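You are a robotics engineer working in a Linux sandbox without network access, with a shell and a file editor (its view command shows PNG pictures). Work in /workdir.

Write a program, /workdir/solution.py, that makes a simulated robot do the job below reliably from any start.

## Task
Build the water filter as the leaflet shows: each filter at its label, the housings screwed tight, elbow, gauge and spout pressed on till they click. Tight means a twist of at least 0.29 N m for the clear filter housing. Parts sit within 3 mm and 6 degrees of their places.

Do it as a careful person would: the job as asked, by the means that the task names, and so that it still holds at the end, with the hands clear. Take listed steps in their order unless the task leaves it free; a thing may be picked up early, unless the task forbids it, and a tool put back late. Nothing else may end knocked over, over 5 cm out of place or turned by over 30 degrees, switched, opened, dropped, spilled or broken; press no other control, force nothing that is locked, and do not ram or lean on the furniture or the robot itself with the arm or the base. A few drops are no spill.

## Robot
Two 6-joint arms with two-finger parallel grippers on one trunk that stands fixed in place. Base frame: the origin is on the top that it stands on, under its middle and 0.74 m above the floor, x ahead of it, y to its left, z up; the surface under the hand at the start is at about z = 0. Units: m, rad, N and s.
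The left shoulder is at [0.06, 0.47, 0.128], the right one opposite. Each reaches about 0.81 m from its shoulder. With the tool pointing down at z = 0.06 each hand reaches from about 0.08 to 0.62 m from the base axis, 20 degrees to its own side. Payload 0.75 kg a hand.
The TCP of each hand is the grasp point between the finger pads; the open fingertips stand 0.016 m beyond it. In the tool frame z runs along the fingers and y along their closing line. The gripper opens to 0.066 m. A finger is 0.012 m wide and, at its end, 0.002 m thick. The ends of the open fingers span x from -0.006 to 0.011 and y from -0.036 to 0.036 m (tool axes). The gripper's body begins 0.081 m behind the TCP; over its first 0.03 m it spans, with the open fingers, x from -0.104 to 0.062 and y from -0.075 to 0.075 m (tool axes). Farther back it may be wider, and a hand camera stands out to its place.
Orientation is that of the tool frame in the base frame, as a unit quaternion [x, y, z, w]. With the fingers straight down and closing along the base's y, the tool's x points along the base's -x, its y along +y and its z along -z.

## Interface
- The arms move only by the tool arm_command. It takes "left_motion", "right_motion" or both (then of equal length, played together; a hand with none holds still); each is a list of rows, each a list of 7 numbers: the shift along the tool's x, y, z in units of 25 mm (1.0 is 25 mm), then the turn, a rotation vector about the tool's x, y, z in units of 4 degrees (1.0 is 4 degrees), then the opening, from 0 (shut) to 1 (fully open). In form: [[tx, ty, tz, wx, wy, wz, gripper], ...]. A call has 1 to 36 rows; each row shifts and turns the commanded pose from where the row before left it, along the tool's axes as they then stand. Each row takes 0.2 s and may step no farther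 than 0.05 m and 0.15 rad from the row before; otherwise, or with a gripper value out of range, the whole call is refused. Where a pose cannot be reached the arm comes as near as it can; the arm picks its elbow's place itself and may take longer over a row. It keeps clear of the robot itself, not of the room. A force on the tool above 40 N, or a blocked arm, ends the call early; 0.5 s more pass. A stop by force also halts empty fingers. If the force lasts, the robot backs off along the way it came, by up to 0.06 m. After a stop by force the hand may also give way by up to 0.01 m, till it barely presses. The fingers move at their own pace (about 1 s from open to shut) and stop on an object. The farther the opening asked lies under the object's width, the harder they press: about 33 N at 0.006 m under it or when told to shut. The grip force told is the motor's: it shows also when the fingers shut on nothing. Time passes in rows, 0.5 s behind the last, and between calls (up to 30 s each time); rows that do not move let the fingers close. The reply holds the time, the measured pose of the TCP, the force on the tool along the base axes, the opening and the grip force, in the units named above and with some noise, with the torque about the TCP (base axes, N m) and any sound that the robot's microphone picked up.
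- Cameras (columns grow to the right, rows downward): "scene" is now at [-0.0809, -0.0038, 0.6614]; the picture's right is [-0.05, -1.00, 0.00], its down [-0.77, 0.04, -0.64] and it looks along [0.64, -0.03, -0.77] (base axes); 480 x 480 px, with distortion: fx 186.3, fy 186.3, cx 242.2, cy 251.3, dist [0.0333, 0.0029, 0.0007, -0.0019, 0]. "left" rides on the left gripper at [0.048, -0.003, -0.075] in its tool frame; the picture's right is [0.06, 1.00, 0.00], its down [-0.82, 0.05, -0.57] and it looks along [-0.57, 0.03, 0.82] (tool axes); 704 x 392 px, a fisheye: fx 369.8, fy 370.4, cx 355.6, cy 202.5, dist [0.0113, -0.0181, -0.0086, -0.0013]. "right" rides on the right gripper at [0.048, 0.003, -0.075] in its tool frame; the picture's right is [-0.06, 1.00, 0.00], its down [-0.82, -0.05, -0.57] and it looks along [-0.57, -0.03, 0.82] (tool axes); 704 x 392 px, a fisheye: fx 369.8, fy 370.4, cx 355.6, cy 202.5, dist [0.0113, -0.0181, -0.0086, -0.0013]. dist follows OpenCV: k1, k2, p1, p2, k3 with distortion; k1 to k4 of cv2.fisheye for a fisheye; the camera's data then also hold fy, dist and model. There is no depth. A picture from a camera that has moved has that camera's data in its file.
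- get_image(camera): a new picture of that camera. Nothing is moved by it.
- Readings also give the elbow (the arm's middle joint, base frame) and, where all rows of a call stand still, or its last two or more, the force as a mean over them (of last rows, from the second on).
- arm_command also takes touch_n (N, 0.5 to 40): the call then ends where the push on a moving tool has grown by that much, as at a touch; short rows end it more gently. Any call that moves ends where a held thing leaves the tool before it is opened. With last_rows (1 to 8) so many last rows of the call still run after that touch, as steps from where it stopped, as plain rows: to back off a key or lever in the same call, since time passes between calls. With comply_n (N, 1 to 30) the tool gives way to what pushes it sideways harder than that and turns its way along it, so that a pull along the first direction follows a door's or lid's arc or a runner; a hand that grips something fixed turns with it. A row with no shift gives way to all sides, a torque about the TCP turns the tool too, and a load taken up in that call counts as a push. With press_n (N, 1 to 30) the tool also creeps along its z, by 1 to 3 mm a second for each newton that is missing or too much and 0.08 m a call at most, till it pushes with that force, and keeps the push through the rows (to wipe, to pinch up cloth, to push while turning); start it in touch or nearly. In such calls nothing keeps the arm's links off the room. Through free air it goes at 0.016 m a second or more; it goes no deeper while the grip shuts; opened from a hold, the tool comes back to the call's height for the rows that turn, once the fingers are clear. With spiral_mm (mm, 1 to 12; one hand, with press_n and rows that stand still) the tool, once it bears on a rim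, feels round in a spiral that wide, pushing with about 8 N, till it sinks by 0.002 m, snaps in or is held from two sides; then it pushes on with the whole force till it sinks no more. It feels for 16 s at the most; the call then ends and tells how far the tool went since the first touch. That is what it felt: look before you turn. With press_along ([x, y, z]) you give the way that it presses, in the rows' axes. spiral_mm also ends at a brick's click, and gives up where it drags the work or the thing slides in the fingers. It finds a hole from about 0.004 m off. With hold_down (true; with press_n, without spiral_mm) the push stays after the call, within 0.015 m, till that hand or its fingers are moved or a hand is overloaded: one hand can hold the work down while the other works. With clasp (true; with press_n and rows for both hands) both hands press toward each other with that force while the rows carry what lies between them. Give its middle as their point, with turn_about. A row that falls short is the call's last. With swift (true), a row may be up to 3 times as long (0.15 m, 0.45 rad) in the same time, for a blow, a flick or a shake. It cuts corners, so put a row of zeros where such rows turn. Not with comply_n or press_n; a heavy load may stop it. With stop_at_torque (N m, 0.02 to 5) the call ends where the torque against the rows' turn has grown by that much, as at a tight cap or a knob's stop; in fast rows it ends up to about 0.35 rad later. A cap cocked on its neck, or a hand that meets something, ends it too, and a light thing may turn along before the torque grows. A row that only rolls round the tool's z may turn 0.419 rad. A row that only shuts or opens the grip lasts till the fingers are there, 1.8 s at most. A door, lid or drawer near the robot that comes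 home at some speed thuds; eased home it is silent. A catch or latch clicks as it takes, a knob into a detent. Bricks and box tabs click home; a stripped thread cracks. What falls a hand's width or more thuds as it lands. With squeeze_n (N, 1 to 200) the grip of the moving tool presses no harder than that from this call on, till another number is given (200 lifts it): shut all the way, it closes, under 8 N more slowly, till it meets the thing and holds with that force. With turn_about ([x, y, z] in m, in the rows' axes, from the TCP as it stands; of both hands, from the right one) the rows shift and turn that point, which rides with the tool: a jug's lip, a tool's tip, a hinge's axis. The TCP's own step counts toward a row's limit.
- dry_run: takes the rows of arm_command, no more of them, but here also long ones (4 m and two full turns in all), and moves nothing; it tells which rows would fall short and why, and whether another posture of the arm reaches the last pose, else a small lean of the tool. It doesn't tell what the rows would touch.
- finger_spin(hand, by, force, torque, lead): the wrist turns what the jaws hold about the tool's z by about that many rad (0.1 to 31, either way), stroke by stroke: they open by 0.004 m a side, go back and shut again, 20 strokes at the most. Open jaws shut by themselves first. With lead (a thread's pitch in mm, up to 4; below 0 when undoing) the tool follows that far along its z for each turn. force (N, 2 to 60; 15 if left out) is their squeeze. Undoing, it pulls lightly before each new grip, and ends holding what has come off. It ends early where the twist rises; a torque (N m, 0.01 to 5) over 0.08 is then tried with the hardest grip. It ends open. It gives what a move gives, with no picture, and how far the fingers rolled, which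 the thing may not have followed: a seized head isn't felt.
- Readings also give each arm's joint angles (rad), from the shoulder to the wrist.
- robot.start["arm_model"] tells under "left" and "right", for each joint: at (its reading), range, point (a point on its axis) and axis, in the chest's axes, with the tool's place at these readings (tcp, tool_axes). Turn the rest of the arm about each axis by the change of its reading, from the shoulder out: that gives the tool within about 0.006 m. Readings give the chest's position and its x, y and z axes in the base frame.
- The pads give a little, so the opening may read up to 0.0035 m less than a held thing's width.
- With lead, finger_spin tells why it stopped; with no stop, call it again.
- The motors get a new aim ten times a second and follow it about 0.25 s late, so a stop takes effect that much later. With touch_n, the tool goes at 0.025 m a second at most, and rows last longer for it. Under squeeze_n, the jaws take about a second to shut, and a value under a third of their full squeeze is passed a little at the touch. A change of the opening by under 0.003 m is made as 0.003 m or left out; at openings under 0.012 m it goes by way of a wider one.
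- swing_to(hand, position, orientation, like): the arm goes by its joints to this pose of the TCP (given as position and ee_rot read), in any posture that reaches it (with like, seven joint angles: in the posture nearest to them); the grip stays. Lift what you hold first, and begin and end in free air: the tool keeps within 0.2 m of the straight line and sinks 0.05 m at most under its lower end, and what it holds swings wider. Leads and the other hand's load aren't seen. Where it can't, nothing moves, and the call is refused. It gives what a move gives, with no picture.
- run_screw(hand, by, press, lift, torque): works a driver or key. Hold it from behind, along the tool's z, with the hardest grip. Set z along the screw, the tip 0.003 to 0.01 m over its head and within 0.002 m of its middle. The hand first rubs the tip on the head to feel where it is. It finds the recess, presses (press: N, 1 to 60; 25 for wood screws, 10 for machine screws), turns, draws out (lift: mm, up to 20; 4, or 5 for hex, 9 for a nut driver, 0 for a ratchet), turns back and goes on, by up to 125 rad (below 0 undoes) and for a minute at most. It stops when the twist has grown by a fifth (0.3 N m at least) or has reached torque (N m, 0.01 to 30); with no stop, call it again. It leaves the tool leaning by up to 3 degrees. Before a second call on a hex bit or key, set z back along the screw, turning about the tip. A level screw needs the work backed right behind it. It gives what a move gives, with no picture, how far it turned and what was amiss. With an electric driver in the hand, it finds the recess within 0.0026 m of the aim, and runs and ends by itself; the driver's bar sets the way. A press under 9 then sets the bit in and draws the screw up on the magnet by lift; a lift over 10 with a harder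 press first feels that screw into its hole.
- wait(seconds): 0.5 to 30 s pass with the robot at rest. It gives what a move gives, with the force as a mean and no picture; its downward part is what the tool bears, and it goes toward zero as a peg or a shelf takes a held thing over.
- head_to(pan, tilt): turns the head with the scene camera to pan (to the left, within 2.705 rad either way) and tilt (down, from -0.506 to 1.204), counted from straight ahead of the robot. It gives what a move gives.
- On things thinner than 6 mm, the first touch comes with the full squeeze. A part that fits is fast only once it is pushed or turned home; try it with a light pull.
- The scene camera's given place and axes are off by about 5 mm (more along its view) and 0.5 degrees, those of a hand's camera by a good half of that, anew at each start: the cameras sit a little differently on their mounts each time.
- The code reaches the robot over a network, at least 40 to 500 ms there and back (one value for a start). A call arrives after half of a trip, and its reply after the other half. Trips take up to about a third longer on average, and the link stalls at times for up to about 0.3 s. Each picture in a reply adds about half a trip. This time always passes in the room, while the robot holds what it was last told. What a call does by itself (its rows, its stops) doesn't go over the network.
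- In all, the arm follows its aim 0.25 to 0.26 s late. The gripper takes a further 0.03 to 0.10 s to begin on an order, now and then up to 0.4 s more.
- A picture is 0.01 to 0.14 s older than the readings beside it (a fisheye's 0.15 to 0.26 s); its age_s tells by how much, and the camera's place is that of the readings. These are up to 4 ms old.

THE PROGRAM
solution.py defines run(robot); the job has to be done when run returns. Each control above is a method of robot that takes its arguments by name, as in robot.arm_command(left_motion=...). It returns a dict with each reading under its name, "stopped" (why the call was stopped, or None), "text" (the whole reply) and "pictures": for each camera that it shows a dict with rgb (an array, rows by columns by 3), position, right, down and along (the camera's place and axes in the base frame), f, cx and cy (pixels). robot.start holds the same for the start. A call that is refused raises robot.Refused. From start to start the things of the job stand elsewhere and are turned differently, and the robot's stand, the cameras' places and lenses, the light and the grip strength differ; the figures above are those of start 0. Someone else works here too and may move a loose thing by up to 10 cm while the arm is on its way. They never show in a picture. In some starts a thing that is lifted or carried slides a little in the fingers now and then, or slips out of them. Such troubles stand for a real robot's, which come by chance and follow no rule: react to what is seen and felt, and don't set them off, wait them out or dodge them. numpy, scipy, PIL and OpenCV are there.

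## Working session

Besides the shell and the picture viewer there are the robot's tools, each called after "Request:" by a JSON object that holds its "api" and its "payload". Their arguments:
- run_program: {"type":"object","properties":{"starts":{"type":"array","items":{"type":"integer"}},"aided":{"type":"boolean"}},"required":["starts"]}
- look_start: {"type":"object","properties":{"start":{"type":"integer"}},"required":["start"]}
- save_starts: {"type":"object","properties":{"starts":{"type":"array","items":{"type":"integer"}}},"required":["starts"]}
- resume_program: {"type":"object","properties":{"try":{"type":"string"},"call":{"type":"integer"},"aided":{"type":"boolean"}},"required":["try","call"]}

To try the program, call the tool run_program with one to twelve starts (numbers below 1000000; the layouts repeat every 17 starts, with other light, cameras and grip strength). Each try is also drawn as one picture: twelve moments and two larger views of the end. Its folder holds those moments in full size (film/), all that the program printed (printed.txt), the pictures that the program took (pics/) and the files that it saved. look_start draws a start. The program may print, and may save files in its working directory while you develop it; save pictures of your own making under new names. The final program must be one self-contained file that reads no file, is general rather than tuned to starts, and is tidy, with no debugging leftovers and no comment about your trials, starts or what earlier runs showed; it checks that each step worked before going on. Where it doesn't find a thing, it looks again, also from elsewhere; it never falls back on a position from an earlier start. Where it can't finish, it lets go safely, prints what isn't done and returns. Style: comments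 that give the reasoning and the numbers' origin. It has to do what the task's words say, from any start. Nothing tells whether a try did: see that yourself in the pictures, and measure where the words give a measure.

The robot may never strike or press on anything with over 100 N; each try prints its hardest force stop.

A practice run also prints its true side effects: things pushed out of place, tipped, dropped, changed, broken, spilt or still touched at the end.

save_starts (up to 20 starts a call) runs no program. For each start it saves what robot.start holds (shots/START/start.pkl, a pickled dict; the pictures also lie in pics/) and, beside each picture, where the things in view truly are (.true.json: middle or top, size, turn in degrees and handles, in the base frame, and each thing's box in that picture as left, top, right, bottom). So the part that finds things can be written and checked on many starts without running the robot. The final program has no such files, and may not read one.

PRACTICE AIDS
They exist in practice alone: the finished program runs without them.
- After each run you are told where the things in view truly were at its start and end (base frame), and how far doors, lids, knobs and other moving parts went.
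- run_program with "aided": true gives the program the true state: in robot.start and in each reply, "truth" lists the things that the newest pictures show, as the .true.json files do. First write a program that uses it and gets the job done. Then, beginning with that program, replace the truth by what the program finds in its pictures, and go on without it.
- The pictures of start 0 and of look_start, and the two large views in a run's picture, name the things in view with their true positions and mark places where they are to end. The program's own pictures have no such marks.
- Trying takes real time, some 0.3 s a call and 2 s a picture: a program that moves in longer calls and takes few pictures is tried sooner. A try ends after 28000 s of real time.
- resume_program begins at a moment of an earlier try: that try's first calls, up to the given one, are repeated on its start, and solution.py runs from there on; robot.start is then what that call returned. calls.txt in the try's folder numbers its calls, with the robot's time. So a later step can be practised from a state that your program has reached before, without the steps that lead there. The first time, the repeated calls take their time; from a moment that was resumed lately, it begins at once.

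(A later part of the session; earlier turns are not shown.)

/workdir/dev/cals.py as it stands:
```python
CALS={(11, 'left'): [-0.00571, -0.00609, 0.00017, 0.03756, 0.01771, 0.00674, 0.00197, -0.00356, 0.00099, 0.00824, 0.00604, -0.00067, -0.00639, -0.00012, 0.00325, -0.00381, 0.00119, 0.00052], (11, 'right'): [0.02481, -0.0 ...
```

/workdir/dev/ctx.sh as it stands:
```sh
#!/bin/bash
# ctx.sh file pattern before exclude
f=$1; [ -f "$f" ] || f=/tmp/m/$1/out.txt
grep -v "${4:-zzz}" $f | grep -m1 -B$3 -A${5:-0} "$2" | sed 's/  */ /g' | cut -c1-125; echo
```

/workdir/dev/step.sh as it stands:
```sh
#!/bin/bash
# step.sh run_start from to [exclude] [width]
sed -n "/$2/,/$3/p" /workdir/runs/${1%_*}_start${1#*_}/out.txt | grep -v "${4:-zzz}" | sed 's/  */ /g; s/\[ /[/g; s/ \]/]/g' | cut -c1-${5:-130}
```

```bash
cd /workdir && dev/step.sh 019_6 "STEP elbow 0" "plan turn elbow" "register" 130 | tail -n +9 | head -75; dev/ctx.sh runs/019_start6/out.txt "gauge caught" 14 register 14
```

```text
[652 862s] gripped gap 16.5 32.9 [1.6 -0.6 0.2]
[656 874s] inspect 1 elbow 0.61 at [197.8 39.7 28.4] lean 1.1 yaw 30.3 ERR [-0.5 -0.7 0.4] 0.3 tilt 1
[656 874s] creep [-1.7 -0.3 22.4] sup 2.8 bend 0.88 [6.6 5.]
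[657 876s] creep [0.5 0.6 -3.4] sup 2.2 bend 0.91 [-1.7 5.]
[658 876s] creep [0.3 -0.3 -5.6] sup 2.7 bend 0.92 [-13.8 3.6]
[659 877s] creep [-1.1 -0.6 -5.6] sup 0.6 bend 0.92 [-13.8 5.]
[660 878s] creep [-1.1 -1.4 -0.7] sup -0.7 bend 0.94 [-12.7 0.7]
[660 878s] creep [-1.1 -1.4 7.3] sup -0.7 bend 0.94 [-12.7 0.7]
[661 879s] creep [-2.3 -1.2 4.9] sup 3.0 bend 0.94 [13.7 2.2]
[662 880s] creep [-2.2 -1.4 2.3] sup 7.4 bend 0.95 [13.7 -3.]
[666 885s] plan elbow left grip 0 0 turn 0 [1.5 inf]
[669 895s] inspect 1 elbow 0.64 at [198.1 40.1 2.5] lean 0.5 yaw 29.6 ERR [-0.2 -0.2 2.5] -0.4
[672 899s] creep [-0.1 0.4 -0.2] sup 2.4 bend 1.38 [9.1 5.]
[673 900s] gripped gap 16.5 32.7 [0.9 -0.7 7.3]
[674 901s] face right [100. 20. 1.6] cost 4.4
[678 914s] inspect 2 onbase elbow 0.75 at [-168.3 17.9 59.9] lean 0.4 yaw 1.5 ERR [0.7 -1.1 0.9] -0.5 tilt 1
[678 914s] creep [-1.3 -1.2 7.8] sup 2.3 bend 0.76 [11.8 5.]
[679 915s] creep [0.6 -0.3 0.7] sup 2.5 bend 0.78 [12.4 5.]
[680 916s] creep [0.1 0.2 -2.6] sup 1.3 bend 0.79 [-10.3 -0.4]
[681 917s] creep [-1.2 1.4 -2.1] sup -3.6 bend 0.79 [-13.9 -5.]
[682 918s] creep [0.5 0.3 -0.6] sup -1.3 bend 0.78 [-13.9 -3.5]
[684 918s] inspect 2 onbase elbow 0.75 at [-171. 17.8 51.7] lean 0.5 yaw 0.1 ERR [0.1 -1.7 0.7] 0.1 tilt 1
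[684 918s] station 52 miss [0.5 0.8 -0.3]
[684 918s] creep [0.5 0.8 8.7] sup -1.3 bend 0.78 [-13.9 -3.5]
[685 919s] creep [0.7 0.3 6.5] sup 0.4 bend 0.78 [13.8 5.]
[686 920s] creep [0.7 0.3 6.4] sup 3.9 bend 0.78 [13.9 5.]
[687 920s] creep [0.7 0.3 6.3] sup 9.4 bend 0.78 [13.9 5.]
[688 921s] TROUBLE the elbow caught on an edge
[688 921s] STEP elbow 1
[689 923s] plan elbow left grip 0 0 turn 22 [1.8 inf]
[689 923s] face right [100. 32. 1.2] cost 4.8
[693 927s] inspect 2 onbase elbow 0.71 at [-169. 21.2 75.1] lean 0.9 yaw -29.5 ERR [0.2 -1.2 0.1] 0.5
[693 927s] creep [1.5 -2.9 23.2] sup -1.2 bend 0.72 [13.8 4.]
[694 929s] creep [-0.6 -0.1 -0.4] sup 1.3 bend 0.80 [9.3 5.]
[695 930s] creep [-1. 0.2 -0.5] sup -2.3 bend 0.80 [13.8 -5.]
[696 931s] creep [0. -0.5 2.1] sup -1.6 bend 0.79 [13.8 -0.5]
[697 932s] creep [-0.9 0. -0.4] sup -1.6 bend 0.79 [11.7 5.]
[698 932s] creep [2.2 0.2 -0.4] sup 0.1 bend 0.79 [-13.9 5.]
[699 933s] creep [1.9 -0.7 -0.1] sup 0.6 bend 0.79 [-13.9 5.]
[700 934s] creep [-0.5 -0.3 2.6] sup 1.2 bend 0.80 [-5.6 -1.1]
[701 935s] creep [-0.8 -0.9 2.7] sup 1.2 bend 0.81 [13.8 -5.]
[702 936s] creep [-2.3 0.6 -1.2] sup -2.2 bend 0.79 [8.6 0.3]
[703 937s] creep [0.2 -1. -0.9] sup 1.1 bend 0.80 [-12.6 -0.2]
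[704 937s] creep [-1. -0. -0.8] sup 0.7 bend 0.80 [5.9 -5.]
[705 938s] creep [-1.1 1.6 0.6] sup -1.6 bend 0.79 [12.8 -1.]
[707 938s] inspect 2 onbase elbow 0.70 at [-170.1 15.7 53.] lean 1.2 yaw -30.1 ERR [0.6 -2.5 0.] -0.1 tilt 1
[707 938s] station 52 miss [-1.5 1.7 1.]
[707 938s] creep [-1.5 1.7 1.] sup -1.6 bend 0.79 [12.8 -1.]
[708 940s] creep [0.8 -0.4 0.7] sup 1.1 bend 0.79 [12.5 5.]
[709 940s] creep [0.9 0.5 -0.9] sup 1.8 bend 0.80 [8.2 1.]
[710 941s] creep [0.2 -0.1 -1.] sup -0.9 bend 0.80 [12.4 -5.]
[712 941s] inspect 2 onbase elbow 0.61 at [-170.1 18.1 50.8] lean 0.2 yaw -30.2 ERR [0.6 -1.6 -0.2] -0.2
[712 941s] station 52 miss [0.1 0. -1.2]
[712 941s] creep [0.1 0. 7.8] sup -0.9 bend 0.80 [12.4 -5.]
[713 942s] creep [-0.5 0.2 5.3] sup 2.1 bend 0.81 [-12.1 5.]
[714 943s] creep [-0.6 -0.4 4.5] sup 0.4 bend 0.82 [-12.8 5.]
[715 944s] creep [-0.5 -0.5 4.5] sup 12.2 bend 0.83 [13.8 -1.6]
[716 945s] TROUBLE the elbow caught on an edge
[716 945s] STEP elbow 2
[717 946s] plan elbow left grip 0 0 turn 0 [2.9 inf]
[717 946s] face right [80. 20. 1.2] cost 2.6
[721 951s] inspect 2 onbase elbow 0.79 at [-171.9 19.1 71.8] lean 1.4 yaw -0.3 ERR [-0.1 -1.1 0.8] -0.3 tilt 1
[721 951s] creep [2. 0.5 19.8] sup 0.7 bend 0.78 [13.7 5.]
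[722 953s] creep [-0. -0.1 -0.9] sup 1.3 bend 0.80 [13.5 2.4]
[724 953s] inspect 2 onbase elbow 0.71 at [-170.1 18.3 51.3] lean 0.3 yaw 0.4 ERR [-0.4 -1.1 1.3] 0.4 tilt 1
[724 953s] station 52 miss [0.3 -0.1 -0.7]
[724 953s] creep [0.2 -0.1 8.3] sup 1.3 bend 0.80 [13.5 2.4]
[725 954s] creep [0.3 -0.7 5.4] sup 4.0 bend 0.81 [13.9 3.]
[726 955s] creep [0.2 -0.6 5.3] sup 9.0 bend 0.80 [13.8 5.]
[727 956s] TROUBLE the elbow caught on an edge
[727 956s] STEP elbow 3
[728 957s] plan elbow left grip 0 0 turn 22 [3.8 inf]
[728 957s] face right [100. 32. 1.2] cost 6.8
[732 962s] inspect 2 onbase elbow 0.60 at [-169.7 19. 69.5] lean 0.9 yaw -29.9 ERR [0.3 -1.3 0.5] 0.1 tilt 1
[732 962s] creep [0.4 -0.8 17.5] sup 0.5 bend 0.76 [13.8 -2.8]
[835 1079s] face right [100. 20. 1.2] cost 7.7
[839 1089s] inspect 2 onbase gauge 0.78 at [-171.4 -32.6 60.4] lean 0.9 yaw -0.4 ERR [-1.3 -0.9 0.4] -0.4 tilt 1
[839 1089s] creep [0.5 1.5 8.4] sup 1.1 bend 1.12 [12.3 5. ]
[840 1091s] creep [-0.8 -1.3 -1.3] sup 0.1 bend 1.12 [10.3 4.3]
[841 1092s] creep [-0.6 0.6 -1.4] sup -2.1 bend 1.12 [-12.6 0. ]
[842 1092s] creep [-0.2 0.5 -1.2] sup -4.0 bend 1.12 [-12.6 -0.2]
[843 1093s] creep [0.2 0.3 0.1] sup -0.8 bend 1.12 [-12.6 5. ]
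[845 1093s] inspect 2 onbase gauge 0.76 at [-170.7 -32. 52.3] lean 0.3 yaw -0.4 ERR [-0.7 -1.8 -0.7] -0.4 tilt 1
[845 1093s] station 52 miss [0.5 0.6 0.3]
[845 1093s] creep [0.4 0.6 9.3] sup -0.8 bend 1.12 [-12.6 5. ]
[846 1094s] creep [2.9 0.3 9.3] sup 1.0 bend 1.13 [12.6 1.7]
[847 1095s] creep [1.6 0.8 6.1] sup -0.7 bend 1.11 [12.6 -5. ]
[848 1096s] creep [1.5 0.8 6. ] sup 2.9 bend 1.12 [-11.5 5. ]
[849 1097s] creep [ 1.8 -0.6 5.7] sup 8.8 bend 1.13 [5.8 5. ]
[850 1098s] TROUBLE the gauge caught on an edge
[850 1098s] STEP gauge 1
[851 1099s] plan gauge left grip 0 16 turn 0 [2.1 inf]
[851 1099s] face right [20. 20. 1.2] cost 7.1
[855 1108s] inspect 2 onbase gauge 0.76 at [-171.3 -30.9 73.8] lean 1.2 yaw -0.0 ERR [-0.6 -1.4 0.8] -0.0 tilt 1
[855 1108s] creep [ 1.7 0.3 21.8] sup 1.6 bend 1.09 [12.5 5. ]
[856 1110s] creep [0.2 0. 0.3] sup 1.3 bend 1.17 [2.9 5. ]
[858 1110s] inspect 2 onbase gauge 0.77 at [-170.1 -32. 52.2] lean 0.2 yaw 0.2 ERR [ 0.6 -1.1 0.2] 0.2 tilt 1
[858 1110s] station 52 miss [0.1 0.1 0.2]
[858 1110s] creep [0.1 0.2 9.2] sup 1.3 bend 1.17 [2.9 5. ]
[859 1111s] creep [1.2 1.4 5.6] sup 1.2 bend 1.17 [9.5 5. ]
[860 1112s] creep [0.1 0.7 1.7] sup 1.1 bend 1.18 [12.4 0.9]
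[861 1112s] creep [-0.4 0.6 -1.2] sup 1.5 bend 1.19 [12.4 0.6]
[862 1113s] creep [-0.5 0.5 -1.3] sup -2.5 bend 1.19 [-1.9 -5. ]
[863 1114s] creep [-0.4 0.5 -0.8] sup -5.6 bend 1.19 [-12.3 -5. ]
```

```bash
cd /workdir && cat dev/j1.py dev/j2.py dev/p1.py dev/h2.py
```

```text
exec(open('/workdir/dev/pre2.py').read())
def trace(r,h):
    a=r.w.arms[h=='right'];a.link.state=dict(r.C[0][2]);cmd=a.chain(a.q+a.sag(a.q))[-1];out=[];E=a.errors
    for i,c in enumerate(r.C):
        if c[0]!='arm_command' or not isinstance(c[2],dict): continue
        a.link.state.update(c[2]);rows=c[1].get(h+'_motion')
        if not rows: continue
        for row in rows: cmd=cmd@from_vector(np.array(row[:6])*ROW_UNITS)
        q=a.q;T=a.chain(q)[-1]
        if c[2]['stopped']: cmd=T
        J=np.array([difference(a.chain(q+1e-5*e)[-1],T)/1e-5 for e in np.eye(6)])
        out.append(dict(i=i,q=q,c=a.unchain(cmd),tau=J@np.r_[a.reading('wrist_force'),a.reading('moment')],n=len(rows),T=T,C=cmd,stop=bool(c[2]['stopped']),sag=a.sag(q),sup=a.support(),rows=np.array(rows),bend=q[2]-a.crook))
    return out
if __name__=='__main__':
    r=Run(sys.argv[1],int(sys.argv[2]));O=trace(r,sys.argv[3]);np.set_printoptions(precision=1,formatter={'float':lambda x:'%5.1f'%x})
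    for p,o in zip(O,O[1:]):
        if int(sys.argv[4])<=o['i']<=int(sys.argv[5]): k=[0,1,2,4];print(o['i'],o['n'],'dc',(o['c']-p['c'])[k]*1000,'dq',(o['q']-p['q'])[k]*1000,'c-q',(o['c']-o['q']-o['sag'])[k]*1000,'tau',o['tau'][k]*10)
__name__='x';exec(open('/workdir/dev/j1.py').read())
Z=[];S=[]
for st in(0,3,6,11):
  r=Run('019',st)
  for h in('left','right'):
    O=trace(r,h);a=r.w.arms[h=='right']
    for o in O:
        g=o['q'][2]-0.007-o['tau'][2]/410;o['e']=-(g-o['c'][2])*0.3*np.sin(o['bend']/2)*1000   # radial excess mm
        o['r']=norm(a.chain(o['c'])[1][:3,3]-a.shoulder)*1000
    for pp,p,o in zip(O,O[1:],O[2:]):
        if o['stop'] or p['stop'] or abs(o['sup'])>4 or abs(p['sup'])>4: continue
        if not o['rows'][:,:6].any() and o['rows'][0,6]==1 and p['rows'][0,6]>0: Z.append((o['bend'],o['e']-p['e'],*(o['q']-p['q'])[:3]*1000,p['r']-pp['r'],not p['rows'][-1,:6].any()))
        elif o['n']==1 and p['n']==1 and o['rows'][:,:6].any(): S.append((o['bend'],o['e']-p['e'],o['r']-p['r'],p['r']-pp['r'],p['e']-pp['e']))
Z=np.array(Z);S=np.array(S)
print(Z[np.argsort(Z[:,0])][:16])
for lo,hi in((0,.5),(.5,.7),(.7,1),(1,1.4),(1.4,3)):
    s=S[(S[:,0]>lo)&(S[:,0]<hi)]
    if len(s)>5: print(lo,hi,len(s),'std de',s[:,1].std().round(2),'coef',np.linalg.lstsq(s[:,2:],s[:,1],rcond=None)[0],np.histogram(s[:,1],np.arange(-1.5,1.6,.2))[0])
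import sys,glob,json,pickle
for f in sorted(glob.glob('/workdir/src/*.py'))+['/workdir/dev/devlib.py','/workdir/dev/layouts.py']: exec(open(f).read())
_OUT[0]=sys.stdout
class R_: pass
def world(st,upto):
    r=R_();r.start=pickle.load(open(f'/workdir/shots/{st%17}/start.pkl','rb'));j=Job(r);T=layout(st);j.unseen=[]
    for t in j.things:
        u=[u for u in T if u.kind is t.kind][0];T.remove(u);t.pose=u.pose
    L=[(t,s,z) for ts,z in((j.rings,34),(j.filters,52),(j.housings,38)) for t,s in zip(ts,SOCKETS)]+[(t,s,34) for t,s in zip(j.fittings,NIPPLES)]
    for t,s,z in L[:upto]: t.pose=j.base.pose@shift(*np.r_[s,z]*MM);j.mounted.add(t)
    return j
if __name__=='__main__':
  for st in range(17):
    j=world(st,9);e=j.fittings[0];S=j.base.pose@shift(*np.r_[NIPPLES[0],34]*MM)
    C=np.array([j.grip_costs(a,e,S)[:,0]+ELBOW.awkward for a in j.arms])
    print(st,'base',j.base.place[:2]/MM,'%.0f'%(yaw_of(j.base.pose)/DEG),'d',[int(norm((S[:3,3]-a.shoulder)[:2])/MM) for a in j.arms],' '.join('%s%d/%d:%.1f'%('LR'[a],(0,180,90,270)[f//5],TILTS[f%5],C[a,f]) for a,f in sorted(zip(*np.nonzero(np.isfinite(C))),key=lambda k:C[k])[:5]))
  j=world(0,9);e=j.fittings[0];S=j.base.pose@shift(*np.r_[NIPPLES[0],34]*MM);a=j.arms[0]
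  for t in(35,40,45,50,55,60,65,70):
    q=a.joints_near(S@pinch((-9.25,0,28),90,t));print(t,q*DEG**-1,a.clearance(q,j.solids(e),0.055)/MM)
# jumps of things that no hand is near
exec(open('/workdir/dev/pre2.py').read());np.set_printoptions(precision=0)
for d in sorted(glob.glob(f'/workdir/runs/{sys.argv[1]}_start*')):
    st=int(d.split('start')[1]);C=pickle.load(open(d+'/calls.pkl','rb'));K=[[t.name,t.pose,0] for t in layout(st)];S={}
    for i,c in enumerate(C):
        if not isinstance(c[2],dict): continue
        S.update(c[2]);H=np.array([S[h+'_position'] for h in('left','right')])
        for t in map(truth_thing,c[2].get('truth',[])):
            if not t: continue
            k=min([k for k in K if k[0]==t.name] or [None],key=lambda k:norm(k[1][:3,3]-t.place) if k else 0)
            if not k: continue
            dd=(t.pose-k[1])[:3,3];held=distance(H,t.solids()).min()<0.02
            if norm(dd)>0.012:
                if not held and (t.place[2]<0.025 or t.tilt>25): print(st,'calls',k[2],i,'t %.0f'%S['time'],t.name,'from',k[1][:3,3]/MM,'by',dd/MM,'turn %.0f'%(wrap(yaw_of(t.pose)-yaw_of(k[1]))/DEG),'tilt',t.tilt,'hands',norm(H-k[1][:3,3])/MM)
                K.append([t.name,t.pose,i])
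            else: k[2]=i
```

```bash
cd /workdir && export OMP_NUM_THREADS=1 OPENBLAS_NUM_THREADS=1; python3 dev/j1.py 019 0 left 788 802 | cut -c1-140; python3 dev/j1.py 019 6 left 840 850 | cut -c1-140
```

```text
788 1 dc [  0.0   0.0   0.0   0.0] dq [ -0.0   1.1  -2.4   1.1] c-q [  2.2  57.5 -113.1  52.0] tau [ -6.7   9.1  17.6  16.5]
789 2 dc [-20.4  -2.8  65.3 -66.7] dq [-15.9   0.9  55.2 -66.1] c-q [ -2.4  53.8 -103.1  51.4] tau [ -4.5  -5.4   1.1   4.6]
790 4 dc [-23.3  35.3 -11.7 -42.8] dq [-20.3  40.9 -14.8 -30.0] c-q [ -5.4  48.5 -100.0  38.7] tau [ -8.2   7.4  21.6  22.7]
791 1 dc [ -2.7 -32.0  26.0 -22.0] dq [ -3.6   6.7  -7.6 -11.8] c-q [ -4.5   9.9 -66.4  28.5] tau [ 16.9  -9.7 -23.4 -22.4]
792 1 dc [  2.3 -13.2  31.2  -9.0] dq [ -0.2  -7.7  24.5 -12.4] c-q [ -2.1   4.3 -59.8  31.9] tau [  8.9  -5.2 -23.9 -26.1]
793 1 dc [  1.7  -3.6   2.8   5.1] dq [ -0.2 -11.7  19.6  -0.5] c-q [ -0.1  12.3 -76.6  37.5] tau [ 16.5 -13.6 -29.9 -27.0]
794 1 dc [  0.9  30.8 -20.1   7.1] dq [  0.2  -1.1  -9.1   2.5] c-q [  0.6  44.2 -87.6  42.0] tau [-11.3   4.6  16.1  16.6]
795 1 dc [ -1.1   6.0  -2.2  -0.0] dq [ -0.4  13.1 -12.5   3.0] c-q [ -0.1  37.2 -77.3  39.0] tau [-13.8  11.2  25.0  23.0]
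796 1 dc [  2.3 -26.5   5.3  -0.0] dq [  0.6  -1.4  -6.7   5.5] c-q [  1.6  12.0 -65.3  33.5] tau [  2.4   3.9  -6.3 -10.1]
797 1 dc [  0.7  -3.4  12.8  -6.0] dq [  0.2   0.2  20.3 -13.4] c-q [  2.1   8.5 -72.8  40.8] tau [  3.8   4.8 -17.6 -23.4]
798 2 dc [  0.1  -3.8 -17.0   6.8] dq [  0.2  -1.2 -37.0  21.2] c-q [  2.1   5.8 -52.8  26.4] tau [ -3.5  18.1  14.8   6.4]
799 3 dc [  0.5  -3.1  30.7 -14.3] dq [ -0.2 -10.6  52.3 -27.9] c-q [  2.7  13.2 -74.4  40.0] tau [ 10.3  -6.3 -25.8 -26.0]
800 1 dc [  0.3  31.6 -29.0  16.7] dq [  0.1   3.0 -27.0  19.9] c-q [  2.9  41.9 -76.4  36.8] tau [ -9.9   8.8  21.3  19.8]
801 2 dc [ -1.6   2.9  18.2 -13.1] dq [  0.5   5.2  12.6  -9.5] c-q [  0.8  39.6 -70.7  33.2] tau [  4.3  -5.6  -7.8  -5.4]
802 1 dc [ -0.1   2.9 -15.5   8.0] dq [ -0.1   1.5  -8.5   2.6] c-q [  0.8  40.9 -77.7  38.5] tau [ -3.9   3.5  13.9  14.3]
840 3 dc [  7.4  15.8   2.5  -9.8] dq [  1.7  17.7   4.1 -13.8] c-q [  3.3  52.9 -39.9  21.3] tau [  3.2  -0.4   4.1   3.4]
841 1 dc [  2.6 -24.4  -4.9   4.9] dq [  3.3   0.5  -0.3   4.8] c-q [  2.6  28.0 -44.5  21.4] tau [ -3.4  10.2  -2.4  -6.9]
842 1 dc [ -2.2  -2.7  -2.6  -5.4] dq [  0.4   1.1  -2.6   1.5] c-q [ -0.1  24.2 -44.6  14.6] tau [ -0.1  19.3  10.9  -0.9]
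843 1 dc [ -1.0  -5.7  10.6  -5.0] dq [  0.1  -3.9   2.0  -3.0] c-q [ -1.2  22.4 -36.0  12.6] tau [ -1.9   4.0 -12.6 -11.0]
846 1 dc [  6.2  30.4   0.7  -2.7] dq [  5.1  -3.1   5.2 -14.1] c-q [ -0.1  55.9 -40.5  24.0] tau [  0.4  -4.6   1.4   2.7]
847 1 dc [ -0.0  15.4 -22.7  15.4] dq [  0.1  15.8 -15.4  20.5] c-q [ -0.2  55.6 -47.8  18.9] tau [ -0.9   3.4  22.4  15.7]
848 1 dc [ -2.0 -27.9  25.6 -24.0] dq [ -2.0  -3.6   6.2  -6.7] c-q [ -0.2  31.3 -28.5   1.6] tau [ -0.4 -13.7 -17.1  -4.8]
849 1 dc [  3.1  13.7   7.9 -10.9] dq [  0.1  -3.9   7.6 -13.7] c-q [  2.8  48.8 -28.2   4.3] tau [ -3.5 -42.4 -30.6  -1.5]
850 1 dc [ -0.3 -30.1  -6.9  -0.9] dq [  2.7  -2.7  -0.4  -5.8] c-q [ -0.2  21.4 -34.7   9.3] tau [  3.3   8.2  -4.4  -6.4]
```

```bash
cd /workdir && grep -h "plan turn housing" runs/019_start*/out.txt | cut -c1-100; for s in 6 11; do grep -h "plan turn housing\|stroke \|wring" runs/019_start$s/out.txt | grep -v "elbow\|gauge\|spout" | sed 's/  */ /g' | cut -c1-90 | head -48; done
```

```text
[428 476s]  plan turn housing right grip 0 0 stroke -315 of -1080 [10.   2.7]
[572 643s]  plan turn housing right grip 0 0 stroke -315 of -1080 [11.9  2.7]
[684 784s]  plan turn housing right grip 0 1 stroke -330 of -1080 [13.8  2.7]
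[315 393s]  plan turn housing left grip 0 11 stroke -330 of -1080 [ 2.7 10.2]
[440 547s]  plan turn housing left grip 0 11 stroke -330 of -1080 [2.4 2.9]
[533 672s]  plan turn housing right grip 0 19 stroke -330 of -1080 [9.2 2.4]
[369 498s]  plan turn housing left grip 0 13 stroke -315 of -1080 [2.4 8.9]
[578 890s]  plan turn housing right grip 2 17 stroke -150 of -1080 [inf  9.]
[364 442s]  plan turn housing left grip 0 16 stroke -315 of -1080 [ 2.3 12.1]
[450 559s]  plan turn housing left grip 0 16 stroke -330 of -1080 [2.7 3.1]
[508 654s]  plan turn housing left grip 0 14 stroke -300 of -1080 [2.8 2.9]
[575 743s]  plan turn housing right grip 0 0 stroke -330 of -1080 [8.2 2.7]
[364 442s] plan turn housing left grip 0 16 stroke -315 of -1080 [ 2.3 12.1]
[374 461s] stroke 5.5 [ 0.3 0.5 -2.6] [-3.5 5.5 4.2] [-21. -9. 5.]
[380 474s] stroke 11.0 [-0.6 0.8 -5.2] [-2.8 4.6 6.8] [ 13. -17. 6.]
[392 491s] stroke 16.5 [ 0.3 0.5 -7.5] [ 0.3 -1.3 8.2] [-10. 20. 3.]
[398 502s] stroke 22.0 [-1.1 3.1 -9.1] [-1.8 3.7 0.8] [ -2. -7. -44.]
[400 504s] wring [ 2. -28. -23.] 0.23
[401 505s] wring [ 21. 16. -13.] 0.23
[402 507s] wring [23. 22. -3.] 0.23
[403 508s] wring [ -1. -45. 9.] 0.23
[404 509s] wring [ 4. -39. 10.] 0.23
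[405 510s] wring [ 35. -26. 27.] 0.27
[406 511s] wring [-8. 20. 34.] 0.34
[407 512s] wring [ 5. -35. 46.] 0.46
[408 514s] wring [17. 19. 49.] 0.49
[409 515s] wring [ 1. -22. 57.] 0.57
[450 559s] plan turn housing left grip 0 16 stroke -330 of -1080 [2.7 3.1]
[460 578s] stroke 5.8 [-0.3 -0.1 -2.9] [-0.7 -1.1 4.9] [4. 0. 4.]
[467 597s] stroke 11.5 [-1.7 0.8 -7.4] [ 1.7 -3.4 10.8] [23. 4. 8.]
[476 618s] stroke 17.3 [-1.1 0.2 -7.9] [-0.9 3. 2.1] [-8. 2. 5.]
[485 630s] stroke 23.0 [ -0.3 -1. -12.4] [ 0.2 -1.5 2. ] [ 18. -11. -5.]
[487 632s] wring [-57. -16. 8.] 0.08
[488 633s] wring [-58. -13. 7.] 0.08
[489 635s] wring [ -5. -14. 5.] 0.08
[490 636s] wring [43. 5. 8.] 0.08
[491 637s] wring [48. 5. 7.] 0.08
[492 638s] wring [51. 5. 8.] 0.08
[493 639s] wring [49. 12. 6.] 0.08
[494 640s] wring [49. 8. 10.] 0.10
[495 642s] wring [52. 11. 5.] 0.10
[496 643s] wring [-60. -14. 6.] 0.10
[497 644s] wring [53. 4. 8.] 0.10
[498 645s] wring [52. 10. 10.] 0.10
[499 646s] wring [54. 10. 3.] 0.10
[500 648s] wring [-24. -9. 9.] 0.10
[501 649s] wring [-61. -15. 1.] 0.10
[502 650s] wring [47. 11. 3.] 0.10
[508 654s] plan turn housing left grip 0 14 stroke -300 of -1080 [2.8 2.9]
[518 672s] stroke 5.2 [ 0.1 0.4 -1.8] [ 2.4 -5.3 3.1] [ 19. 6. -37.]
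[520 675s] wring [-16. -16. -15.] 0.15
[521 676s] wring [-13. -8. -5.] 0.15
[522 677s] wring [-6. -3. 10.] 0.15
[523 678s] wring [-39. -38. 14.] 0.15
[524 680s] wring [-29. -23. 28.] 0.28
[525 681s] wring [-36. -35. 34.] 0.34
[526 682s] wring [-36. -31. 49.] 0.49
[527 683s] wring [-24. -27. 57.] 0.57
[575 743s] plan turn housing right grip 0 0 stroke -330 of -1080 [8.2 2.7]
[588 764s] stroke 5.8 [-2.2 0.8 -4. ] [ 0.5 -0.1 3.8] [-10. 36. 5.]
[315 393s] plan turn housing left grip 0 11 stroke -330 of -1080 [ 2.7 10.2]
[325 417s] stroke 5.8 [ 0.3 0.1 -3. ] [-1.6 2.6 5.9] [ 28. -21. 5.]
[332 430s] stroke 11.5 [ 0.7 0.1 -6.8] [ 0.3 -2.2 2.2] [ 25. -11. 5.]
[342 445s] stroke 17.3 [ 0.6 -0.1 -9.7] [-1. -0.7 0.7] [ 32. -20. 2.]
[348 455s] stroke 23.0 [ -5. 0.5 -11.8] [-3. 3.7 4.8] [-25. 0. -50.]
[350 458s] wring [ 34. -4. -27.] 0.26
[351 459s] wring [ 30. 15. -22.] 0.26
[352 460s] wring [28. 8. -8.] 0.26
[353 462s] wring [27. 7. -2.] 0.26
[354 463s] wring [22. 1. 4.] 0.26
[355 464s] wring [23. 0. 13.] 0.26
[356 465s] wring [28. 1. 24.] 0.26
[357 466s] wring [18. -8. 29.] 0.29
[358 468s] wring [ 7. -10. 39.] 0.39
[359 469s] wring [17. -4. 36.] 0.39
[360 470s] wring [ 20. -12. 39.] 0.39
[361 472s] wring [ 11. -12. 43.] 0.43
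[362 473s] wring [17. 12. 47.] 0.47
[363 474s] wring [12. 4. 53.] 0.53
[440 547s] plan turn housing left grip 0 11 stroke -330 of -1080 [2.4 2.9]
[449 565s] stroke 5.8 [ 0.6 0.5 -3.5] [-1.2 -0.6 4.1] [ 27. -12. 7.]
[456 578s] stroke 11.5 [ 0.4 0.7 -6.2] [-0.7 -0.3 3.8] [ 31. -21. 9.]
[464 592s] stroke 17.3 [ 0.7 0.1 -9.1] [-0.8 0.2 1.2] [13. -5. 5.]
[472 604s] stroke 23.0 [-2.5 1.2 -9.5] [ 0.3 -1.5 0.5] [ -6. 10. -43.]
[474 607s] wring [-64. -15. -18.] 0.18
[475 608s] wring [-70. -16. -7.] 0.18
[476 610s] wring [55. 2. 0.] 0.18
[477 611s] wring [-12. -8. 13.] 0.18
[478 612s] wring [-59. -16. 25.] 0.25
[479 613s] wring [42. 5. 27.] 0.27
[480 615s] wring [-24. -17. 33.] 0.33
[481 616s] wring [-31. -21. 43.] 0.43
[482 617s] wring [-47. -14. 51.] 0.50
[533 672s] plan turn housing right grip 0 19 stroke -330 of -1080 [9.2 2.4]
[544 694s] stroke 5.8 [ 0.9 -0.5 -3.6] [-2.1 -3. 2.9] [ -3. -55. 3.]
[551 706s] stroke 11.5 [ 1.1 -1. -7.2] [-1.3 -1.8 3.3] [ -7. -25. 3.]
[557 718s] stroke 17.3 [ 0.9 -0.8 -9.6] [-1.7 -4.7 3. ] [ 4. -27. 2.]
[563 729s] stroke 23.0 [ 2.5 -5.1 -11.2] [-2.6 -2.9 3.5] [-11. -5. -53.]
[565 732s] wring [ -2. -13. -35.] 0.35
[566 733s] wring [ -6. -14. -19.] 0.35
[567 734s] wring [-14. -7. -9.] 0.35
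[568 735s] wring [-20. -2. -3.] 0.35
[569 736s] wring [17. 2. 3.] 0.35
[570 738s] wring [ 16. -31. 16.] 0.35
[571 739s] wring [-32. 34. 30.] 0.35
[572 740s] wring [ 5. -9. 32.] 0.35
[573 741s] wring [ 0. 4. 45.] 0.45
[574 743s] wring [ 1. 8. 50.] 0.50
```

```bash
cd /workdir && sed -n '/^\[578 /,/STEP elbow/p' runs/019_start3/out.txt | grep "stroke \|wring" | sed 's/  */ /g' | cut -c1-90; dev/ctx.sh runs/019_start0/out.txt "didn't close on the ring" 9 register 8;  dev/ctx.sh runs/019_start6/out.txt "met something" 10 register 22
```

```text
[578 890s] plan turn housing right grip 2 17 stroke -150 of -1080 [inf 9.]
[591 916s] stroke 2.6 [-14.6 1. -2.4] [ -8.8 -14.6 11.7] [10. -3. 6.]
[599 936s] stroke 5.2 [-14.2 1.3 -4. ] [-4.6 -8.9 10.9] [ 2. -3. 3.]
[606 954s] stroke 7.9 [-12.3 1.6 -6.7] [ -6.7 -10.1 8.2] [11. 8. 5.]
[615 975s] stroke 10.5 [-14.7 1.3 -5.7] [ -4.9 -11.2 10.2] [ 15. -15. 2.]
[622 995s] stroke 13.1 [-12.5 1.4 -11.5] [-4.1 -9. 8.8] [17. -5. 4.]
[630 1015s] stroke 15.7 [-14. 1.2 -8.9] [-4.7 -7.9 8.4] [16. 6. 5.]
[637 1034s] stroke 18.3 [-12.7 1.4 -13.4] [-4.3 -7.6 8.5] [ 18. -10. 7.]
[645 1050s] stroke 20.9 [-3.5 -4.3 -8.5] [-2.2 1.2 0.4] [ 11. -46. -40.]
[647 1053s] wring [ 33. -29. -20.] 0.04
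[648 1054s] wring [-4. 16. 30.] 0.18
[649 1055s] wring [-23. 33. 47.] 0.20
[650 1057s] wring [-31. 14. 42.] 0.22
[651 1058s] wring [-29. 24. 55.] 0.29
[652 1060s] wring [ 3. 25. 50.] 0.33
[653 1061s] wring [-40. 28. 60.] 0.33
[654 1062s] wring [ 18. -12. 39.] 0.39
[655 1064s] wring [-1. 16. 60.] 0.44
[656 1065s] wring [-4. 20. 66.] 0.47
[657 1066s] wring [-28. 15. 67.] 0.47
[658 1068s] wring [-20. 18. 78.] 0.55
[42 85s] search housing 0.46 at [463.7 351.8 3.5] lean 0.2 ERR [-4.7 0.5 -0.5]
[42 85s] search ring 0.85 at [374.9 256.1 9.3] lean 0.7 ERR [-2.4 -0.2 -2.7]
[42 85s] search ring 0.83 at [465.1 256.2 10. ] lean 0.8 ERR [-2.2 1. -2. ]
[42 85s] search ring 0.81 at [284.5 256.4 8.2] lean 0.9 ERR [-2.8 0.1 -3.8]
[42 85s] STEP ring 1 0
[42 85s] plan ring left grip 6 13 turn 16 [4.3 inf]
[44 89s] inspect 1 ring 0.86 at [375.2 255.6 11.2] lean 0.5 ERR [-2.1 -0.7 -0.8]
[47 92s] creep [1.9 0.6 2.6] sup 14.6 bend 1.47 [7.6 5. ]
[49 94s] gripped gap 0.0 24.8 [ 2.5 -1.5 -1.6]
[49 94s] TROUBLE the fingers didn't close on the ring
[49 94s] STEP ring 1 1
[52 98s] plan ring left grip 6 11 turn 18 [4.5 inf]
[54 101s] inspect 1 ring 0.90 at [375.3 255.9 11.3] lean 0.5 ERR [-2. -0.4 -0.7]
[57 105s] creep [ 1.4 -1.1 0.1] sup 6.1 bend 1.46 [4.1 5. ]
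[58 106s] creep [ 1.3 -1. 0.1] sup 4.6 bend 1.47 [-11.4 5. ]
[59 106s] creep [ 0.8 -0.7 0. ] sup 5.1 bend 1.47 [-11.4 5. ]
[60 107s] creep [ 0.3 -0.4 0.1] sup 2.8 bend 1.47 [-11.4 5. ]
[61 108s] gripped gap 4.4 33.0 [ 3.6 -4.3 1.2]

[48 103s] search housing 0.51 at [371. 391.2 1.8] lean 0.6 ERR [-1.5 -0.1 -2.2]
[48 103s] search housing 0.44 at [280.4 391.2 -0.1] lean 0.4 ERR [-2.1 0.9 -4.1]
[48 103s] search housing 0.45 at [460.6 391.7 2.9] lean 0.4 ERR [-1.9 0.5 -1.1]
[48 103s] search ring 0.86 at [371.8 295.4 9.8] lean 0.3 ERR [-0.7 0.1 -2.2]
[48 103s] search ring 0.83 at [281.4 294.7 8.7] lean 1.4 ERR [-1. 0.4 -3.3]
[48 103s] search ring 0.81 at [461.6 296. 11.3] lean 0.4 ERR [-0.9 0.7 -0.7]
[48 103s] STEP ring 1 0
[48 103s] plan ring left grip 6 13 turn 12 [4.2 inf]
[50 107s] inspect 1 ring 0.86 at [370.8 295.7 10.9] lean 0.2 ERR [-1.6 0.4 -1.1]
[53 111s] creep [ 0.8 -0.1 3.2] sup 12.9 bend 1.59 [10. 5.]
[54 112s] TROUBLE the fingers met something on their way to the ring
[54 112s] STEP ring 1 1
[57 116s] plan ring left grip 6 11 turn 13 [4.1 inf]
[59 118s] inspect 1 ring 0.86 at [371. 295.9 10.8] lean 0.2 ERR [-1.5 0.6 -1.2]
[62 122s] creep [-0.1 -0.8 1.3] sup 2.9 bend 1.59 [10.8 5. ]
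[63 123s] creep [-0.1 -1.1 1.1] sup 5.3 bend 1.59 [10.7 -1.8]
[64 124s] creep [-0.1 -1.1 1.1] sup 8.6 bend 1.59 [10.7 3.7]
[66 126s] gripped gap 4.5 33.1 [-1. 0.2 -0.7]
[67 127s] face right [ 0. 32. 1.2] cost 1.8
[71 135s] inspect 2 onbase ring 0.90 at [-90.4 3.6 82.2] lean 0.6 ERR [-0.2 -0.2 0.2] tilt 1
[71 135s] creep [ 2.8 -2.2 11.2] sup 2.2 bend 0.69 [10.7 5. ]
[72 137s] creep [ 0.5 0.5 -2.7] sup 1.0 bend 0.76 [-14.2 5. ]
[73 138s] creep [ 0.5 0.1 -1. ] sup 0.4 bend 0.77 [-12.9 -0.2]
[75 138s] inspect 2 onbase ring 0.93 at [-90.8 0.3 70. ] lean 0.3 ERR [-0.5 -0.6 0. ]
[75 138s] station 71 miss [ 0.8 0.4 -1. ]
[75 138s] creep [0.7 0.4 8. ] sup 0.4 bend 0.77 [-12.9 -0.2]
[76 139s] creep [-0.1 0.2 6.2] sup -2.0 bend 0.77 [14. -5.]
[77 140s] creep [0.7 0. 3.9] sup 2.6 bend 0.77 [14. 5.]
[78 140s] creep [1. 0.2 0.6] sup 1.2 bend 0.78 [13.6 4.9]
[78 140s] creep [1. 0.2 8.6] sup 1.2 bend 0.78 [13.6 4.9]
[79 142s] creep [ 1.2 -0.2 0. ] sup 3.1 bend 0.80 [13.6 5. ]
[80 142s] creep [ 0.4 -0.2 -1. ] sup 1.3 bend 0.80 [3.8 5. ]
[82 142s] inspect 2 onbase ring 0.80 at [-90.3 0.8 52.3] lean 0.3 ERR [-1.4 -0.1 -0.7]
```

```bash
cd /workdir && diff -rq src /tmp/src_019; cat dev/layouts.py dev/pre2.py; python3 - <<'E'
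import pickle
C=pickle.load(open('runs/019_start6/calls.pkl','rb'))
print(C[971][2]['text'])
print([t for t in C[969][2]['truth'] if 'spout' in t['name'] or 'base' in t['name']])
E
```

```text
Files src/20_shapes.py and /tmp/src_019/20_shapes.py differ
Files src/25_vision.py and /tmp/src_019/25_vision.py differ
Files src/50_lookout.py and /tmp/src_019/50_lookout.py differ
def layout(s):
    th={}
    for c in ['scene','left','right']:
        for t in json.load(open(f'/workdir/shots/{s%17}/pics/000_{c}.true.json'))['things']:
            th.setdefault((t['name'],tuple(t['centre'])),t)
    return [t for t in map(truth_thing,th.values()) if t]
import sys,pickle,time,json,os
for f in('10_geom','20_shapes','25_vision','30_arm','40_room','50_lookout'): exec(open(f'/workdir/src/{f}.py').read())
exec(open('/workdir/dev/cals.py').read());exec(open('/workdir/dev/devlib.py').read());exec(open('/workdir/dev/layouts.py').read());_OUT[0]=sys.stdout
from PIL import Image
np.set_printoptions(precision=2, suppress=True, linewidth=200)
class R_: pass
def arms(st):
    r=R_();r.start=pickle.load(open(f'/workdir/shots/{st}/start.pkl','rb'));A={}
    for h in('left','right'):
        A[h]=Arm(Link(r),h)
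        if (st,h) in CALS: A[h].errors=np.array(CALS[st,h]);A[h].errors[8]-=0.002
    return A
def view(A,l):
    h=l[1];p=l[2]['pictures'][h]
    if h=='scene': return View(p,camera_pose(p))
    a=A[h];q=a.unchain(camera_pose(p)@inverse(a.mount));T=a.tool_at(q);g=l[3].get(h+'_finger_gap',0.066) if len(l)>3 and isinstance(l[3],dict) else 0.066
    v=View(p,T@a.eye(),[apply(T,finger(s,g)) for s in(1,-1)]);v.tool=T;v.q=q;v.rgb=p['rgb'];return v
def draw(v,things,others=(),k=3,box=None,size=None):
    pts=[]
    for t in things:
        e=visible_edges(t,v,others)
        if len(e)==0: continue
        P,N,sc,off,ok=find_edges(e,t.pose,v,3);pts.append(np.c_[v.project(P),ok&(abs(off)<1.2)])
    pts=np.vstack(pts) if pts else np.array([[352,196,0]])
    if box is None:
        p0=pts if len(things)==1 else v.project(apply(things[0].pose,things[0].kind.edges[:,:3]))
        c=(p0[:,:2].min(0)+p0[:,:2].max(0))/2;r=max(np.ptp(p0[:,:2],axis=0).max()/2+12,30);box=(c[0]-r,c[1]-r,c[0]+r,c[1]+r);k=(size or 330)/(2*r)
    im=cv2.warpAffine(np.uint8(np.clip((v.colour-12)*(0.75+0.25*v.clear[...,None])+[0,0,30]*(1-v.clear[...,None]),0,255)),np.array([[k,0,-k*box[0]],[0,k,-k*box[1]]]),(int(round(k*(box[2]-box[0]))),int(round(k*(box[3]-box[1])))),flags=cv2.INTER_CUBIC)
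    for u in pts: cv2.circle(im,(int((u[0]-box[0])*k*16),int((u[1]-box[1])*k*16)),20,(0,255,0) if u[2] else (255,0,0),-1,cv2.LINE_AA,4)
    return np.ascontiguousarray(im[::-1,::-1] if v.fisheye else im)
def sheet(ims,cols,out='/tmp/a.png'):
    while len(ims)%cols: ims.append(ims[0]*0)
    Image.fromarray(np.vstack([np.hstack(ims[i:i+cols]) for i in range(0,len(ims),cols)])).save(out)
_L={}
def log(n):
    import glob
    if n not in _L: _L[n]=pickle.load(open(glob.glob(f'/workdir/runs/{n}*/log.pkl')[0],'rb'))
    return _L[n]
def truths(l): return [t for t in map(truth_thing,l[2]['truth']) if t]
import glob,re
class Run:
    def __init__(s,n,st):
        s.d=glob.glob(f'/workdir/runs/{n}_start{st}')[0];s.C=pickle.load(open(s.d+'/calls.pkl','rb'));s.st=st;s.text=open(s.d+'/out.txt').read()
        r=R_();r.start=s.C[0][2];r.Refused=KeyError;s.r=r;s.w=Lookout(r)
        E=re.findall(r'array\(\[(.*?)\]\)',s.text)
        for a,e in zip(s.w.arms,E[-2:]): a.errors=np.array(eval(e))/1000
        s.pics=[i for i,c in enumerate(s.C) if c[0]=='get_image']
        m=re.findall(r'calibrated base +at \[(.*?)\].*yaw (\S+)',s.text)[-1];b=shift(*np.array(m[0].split(),float)/1000)@turn('z',float(m[1])*DEG)
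        s.G=b@inverse([t for t in layout(st) if t.kind is BASE][0].pose)
    def rgb(s,i):
        c=s.C[i][1]['camera'];f=sorted((f for f in glob.glob(s.d+'/pics/*.png') if not f.split('/')[-1].startswith('000')),key=lambda f:int(f.split('/')[-1].split('_')[0]))
        return np.array(Image.open(f[s.pics.index(i)]))
    def view(s,i):
        for c in s.C[1:i]:
            if isinstance(c[2],dict): s.w.link.state.update(c[2])
        h=s.C[i][1]['camera'];rep=copy.deepcopy(s.C[i][2]);rep['pictures'][h]['rgb']=s.rgb(i);s.r.get_image=lambda camera:rep
        v=View(rep['pictures'][h],camera_pose(rep['pictures'][h])) if h=='scene' else s.w.look(s.w.arms[h=='right']);v.rgb=rep['pictures'][h]['rgb'];return v
    def truth(s,i=None):
        T=layout(s.st) if i is None else [t for t in map(truth_thing,s.C[i][2]['truth']) if t]
        for t in T: t.pose=s.G@t.pose
        return T
time: 1239.7
left_position: [0.2295, -0.0155, 0.2553]
left_ee_rot: [0.76, 0.622, -0.141, 0.123]
left_wrist_force: [-1.8, 4.2, -2.0]
left_moment: [-0.08, -0.06, 0.05]
left_finger_gap: 0.066
left_gripper_force: 0.1
left_joint angles: [1.155, 0.337, 0.0, 1.07, 0.204, 1.421, -0.611]
left_elbow: [0.1231, 0.3279, 0.3922]
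right_position: [0.1709, -0.1311, 0.1577]
right_ee_rot: [-0.051, 0.883, -0.005, 0.467]
right_wrist_force: [-0.1, 0.5, 1.8]
right_moment: [-0.11, -0.03, -0.11]
right_finger_gap: 0.066
right_gripper_force: 0.1
right_joint angles: [1.731, 0.061, 0.0, 2.046, -0.995, 1.361, 2.011]
right_elbow: [0.047, -0.393, 0.424]
right joints allow a turn about the tool's z of: [1.047, -5.061]
chest position: [0.0, -0.0001, 0.1278]
chest axes: [[1.0, 0.0, 0.0], [0.0, 1.0, 0.0], [0.0, 0.0, 1.0]]
head pan, tilt: [0.08, 0.983]
heard: pop
[{'name': 'filter base', 'centre': [0.311, 0.011, 0.034], 'size': [0.4, 0.11, 0.068], 'yaw': -134.0, 'tilt': 0, 'foot_top_z': [0.0, 0.068]}, {'name': 'swan neck spout', 'centre': [0.17, -0.115, 0.129], 'size': [0.022, 0.087, 0.191], 'yaw': -98.0, 'tilt': 0, 'foot_top_z': [0.034, 0.225]}]
```

```bash
cd /workdir && sed -n '/STEP spout 0/,$p' runs/019_start6/out.txt | grep -v "creep\|register" | sed 's/  */ /g' | cut -c1-125 | head -48
```

```text
[897 1153s] STEP spout 0
[897 1153s] plan spout right grip 0 -8 turn 0 [inf 2.1]
[899 1160s] inspect 1 spout 0.77 at [ 453.4 -367.4 1.4] lean 2.7 yaw 60.7 ERR [ 1.7 -1.3 -3.6] -31.3 tilt 4
[910 1171s] gripped gap 7.9 33.0 [0.7 1.6 2.7]
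[911 1172s] face left [280. 32. 1.2] cost 1.5
[916 1185s] inspect 2 onbase spout 0.69 at [167.9 -1.2 67. ] lean 0.9 yaw -0.2 ERR [ 0.8 -1.4 2.4] -33.2 tilt 2
[922 1189s] inspect 2 onbase spout 0.77 at [169.1 -1.5 52.1] lean 0.4 yaw -0.7 ERR [-1. -3.5 3. ] -32.7 tilt 1
[922 1189s] station 52 miss [-0.4 1.7 0.1]
[925 1190s] inspect 2 onbase spout 0.67 at [170.5 0.2 52.2] lean 0.3 yaw 0.0 ERR [-1.7 -5.3 2.1] -32.0 tilt 1
[925 1190s] station 52 miss [-0.3 -0.5 0.2]
[941 1204s] inspect 2 onbase spout 0.52 at [169.6 -1.1 37.3] lean 4.3 yaw -6.6 ERR [ 0.1 -2.1 1.7] -40.6 tilt 5
[941 1204s] plan turn spout right grip 0 -6 stroke 7 of 7 [11. 3.5]
[941 1204s] face left [280. 44. 1.] cost 0.5
[945 1208s] inspect 2 onbase spout 0.53 at [169.3 0.3 36.7] lean 5.1 yaw -5.4 ERR [-0.2 -0.7 1.1] -39.4 tilt 5
[950 1215s] gripped gap 7.9 32.9 [ 1.2 -0.3 3.1]
[953 1216s] inspect 2 onbase spout 0.65 at [169.2 0.5 36.9] lean 5.9 yaw 2.7 ERR [-0.7 -0.3 1.2] -38.3 tilt 5
[956 1217s] inspect 2 onbase spout 0.59 at [168.7 0.9 36.5] lean 5.5 yaw 2.5 ERR [-1.7 0.7 1.5] -35.5 tilt 4
[959 1219s] inspect 2 onbase spout 0.50 at [168.4 0.5 35.8] lean 5.4 yaw -1.3 ERR [-1.7 0.9 0.8] -37.3 tilt 4
[960 1220s] press 6 [ 0.1 0.2 -0.5] [ 1.8 -0.5 10.5]
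[961 1222s] press 9 [ 0.1 0.3 -0.6] [-0.5 -1.8 14.5]
[962 1223s] press 12 [ 0.2 0.3 -0.9] [-1.5 -2.2 20.9]
[963 1224s] >> arm_command {} ['heard: snap'] 
[963 1224s] press 15 [ 3.3 -0.2 -2. ] [-0.1 -2.5 20.8]
[969 1229s] inspect 2 onbase spout 0.48 at [171. 2.4 31.1] lean 3.3 yaw -8.4 ERR [ 1.2 2.4 -2.4] -44.4
[969 1229s] check spout [ 1. 2.4 -2.9] askew 8.4
[969 1229s] TROUBLE the spout has clicked, but doesn't look straight
[969 1229s] STEP spout 1
[969 1229s] plan turn spout right grip 0 -14 stroke 8 of 8 [11.9 4.4]
[969 1229s] face left [260. 44. 1.] cost 1.8
[971 1240s] >> arm_command {} ['heard: pop'] 
[974 1241s] inspect 2 onbase spout 0.63 at [170.2 1.3 35.5] lean 5.7 yaw -7.0 ERR [ 1.4 0.9 -0.2] -35.0 tilt 5
[979 1247s] gripped gap 7.9 32.4 [-0.8 -0.8 2.4]
[981 1247s] inspect 2 onbase spout 0.58 at [170.3 2.2 35.3] lean 4.9 yaw -5.8 ERR [ 1.7 1.6 -0.1] -30.8 tilt 3
[983 1247s] inspect 2 onbase spout 0.64 at [171.3 1.6 35.3] lean 3.8 yaw -6.1 ERR [2.7 1. 0. ] -31.1 tilt 3
[985 1247s] inspect 2 onbase spout 0.68 at [170.6 0.8 35.2] lean 3.5 yaw -7.5 ERR [ 2. 0.2 -0.1] -32.5 tilt 3
[987 1247s] inspect 2 onbase spout 0.73 at [171.2 1.5 35.3] lean 3.4 yaw -8.3 ERR [2.6 0.9 0. ] -33.3 tilt 3
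[992 1252s] inspect 2 onbase spout 0.59 at [171. 1.1 34.3] lean 5.5 yaw -9.7 ERR [ 5.2 1.4 -2.4] -35.7 tilt 5
[992 1252s] check spout [1. 1.1 0.3] askew 9.7
[992 1252s] TROUBLE the spout has clicked, but doesn't look straight
[992 1252s] STEP spout 2
[992 1252s] plan turn spout right grip 0 -12 stroke 10 of 10 [11.4 4.1]
[992 1252s] face left [280. 32. 1.] cost 1.3
[996 1256s] inspect 2 onbase spout 0.60 at [168.6 1. 35.7] lean 5.6 yaw -7.8 ERR [ 3.5 0.5 -1. ] -33.8 tilt 5
[1004 1265s] gripped gap 7.9 32.8 [0.5 2.2 0.7]
[1006 1265s] inspect 2 onbase spout 0.61 at [169.5 1.3 35.6] lean 5.8 yaw -4.3 ERR [ 3.7 1.6 -0. ] -30.3 tilt 5
[1008 1265s] inspect 2 onbase spout 0.55 at [170.5 1.2 35.6] lean 5.6 yaw -2.5 ERR [ 4.6 1.5 -0. ] -28.5 tilt 5
[1010 1265s] inspect 2 onbase spout 0.52 at [170.4 1.1 35.9] lean 5.8 yaw -0.6 ERR [4.6 1.4 0.2] -26.6 tilt 5
[1016 1272s] inspect 2 onbase spout 0.57 at [168.5 1.3 36.1] lean 6.3 yaw 0.6 ERR [2.7 1.6 0.5] -25.4 tilt 5
```

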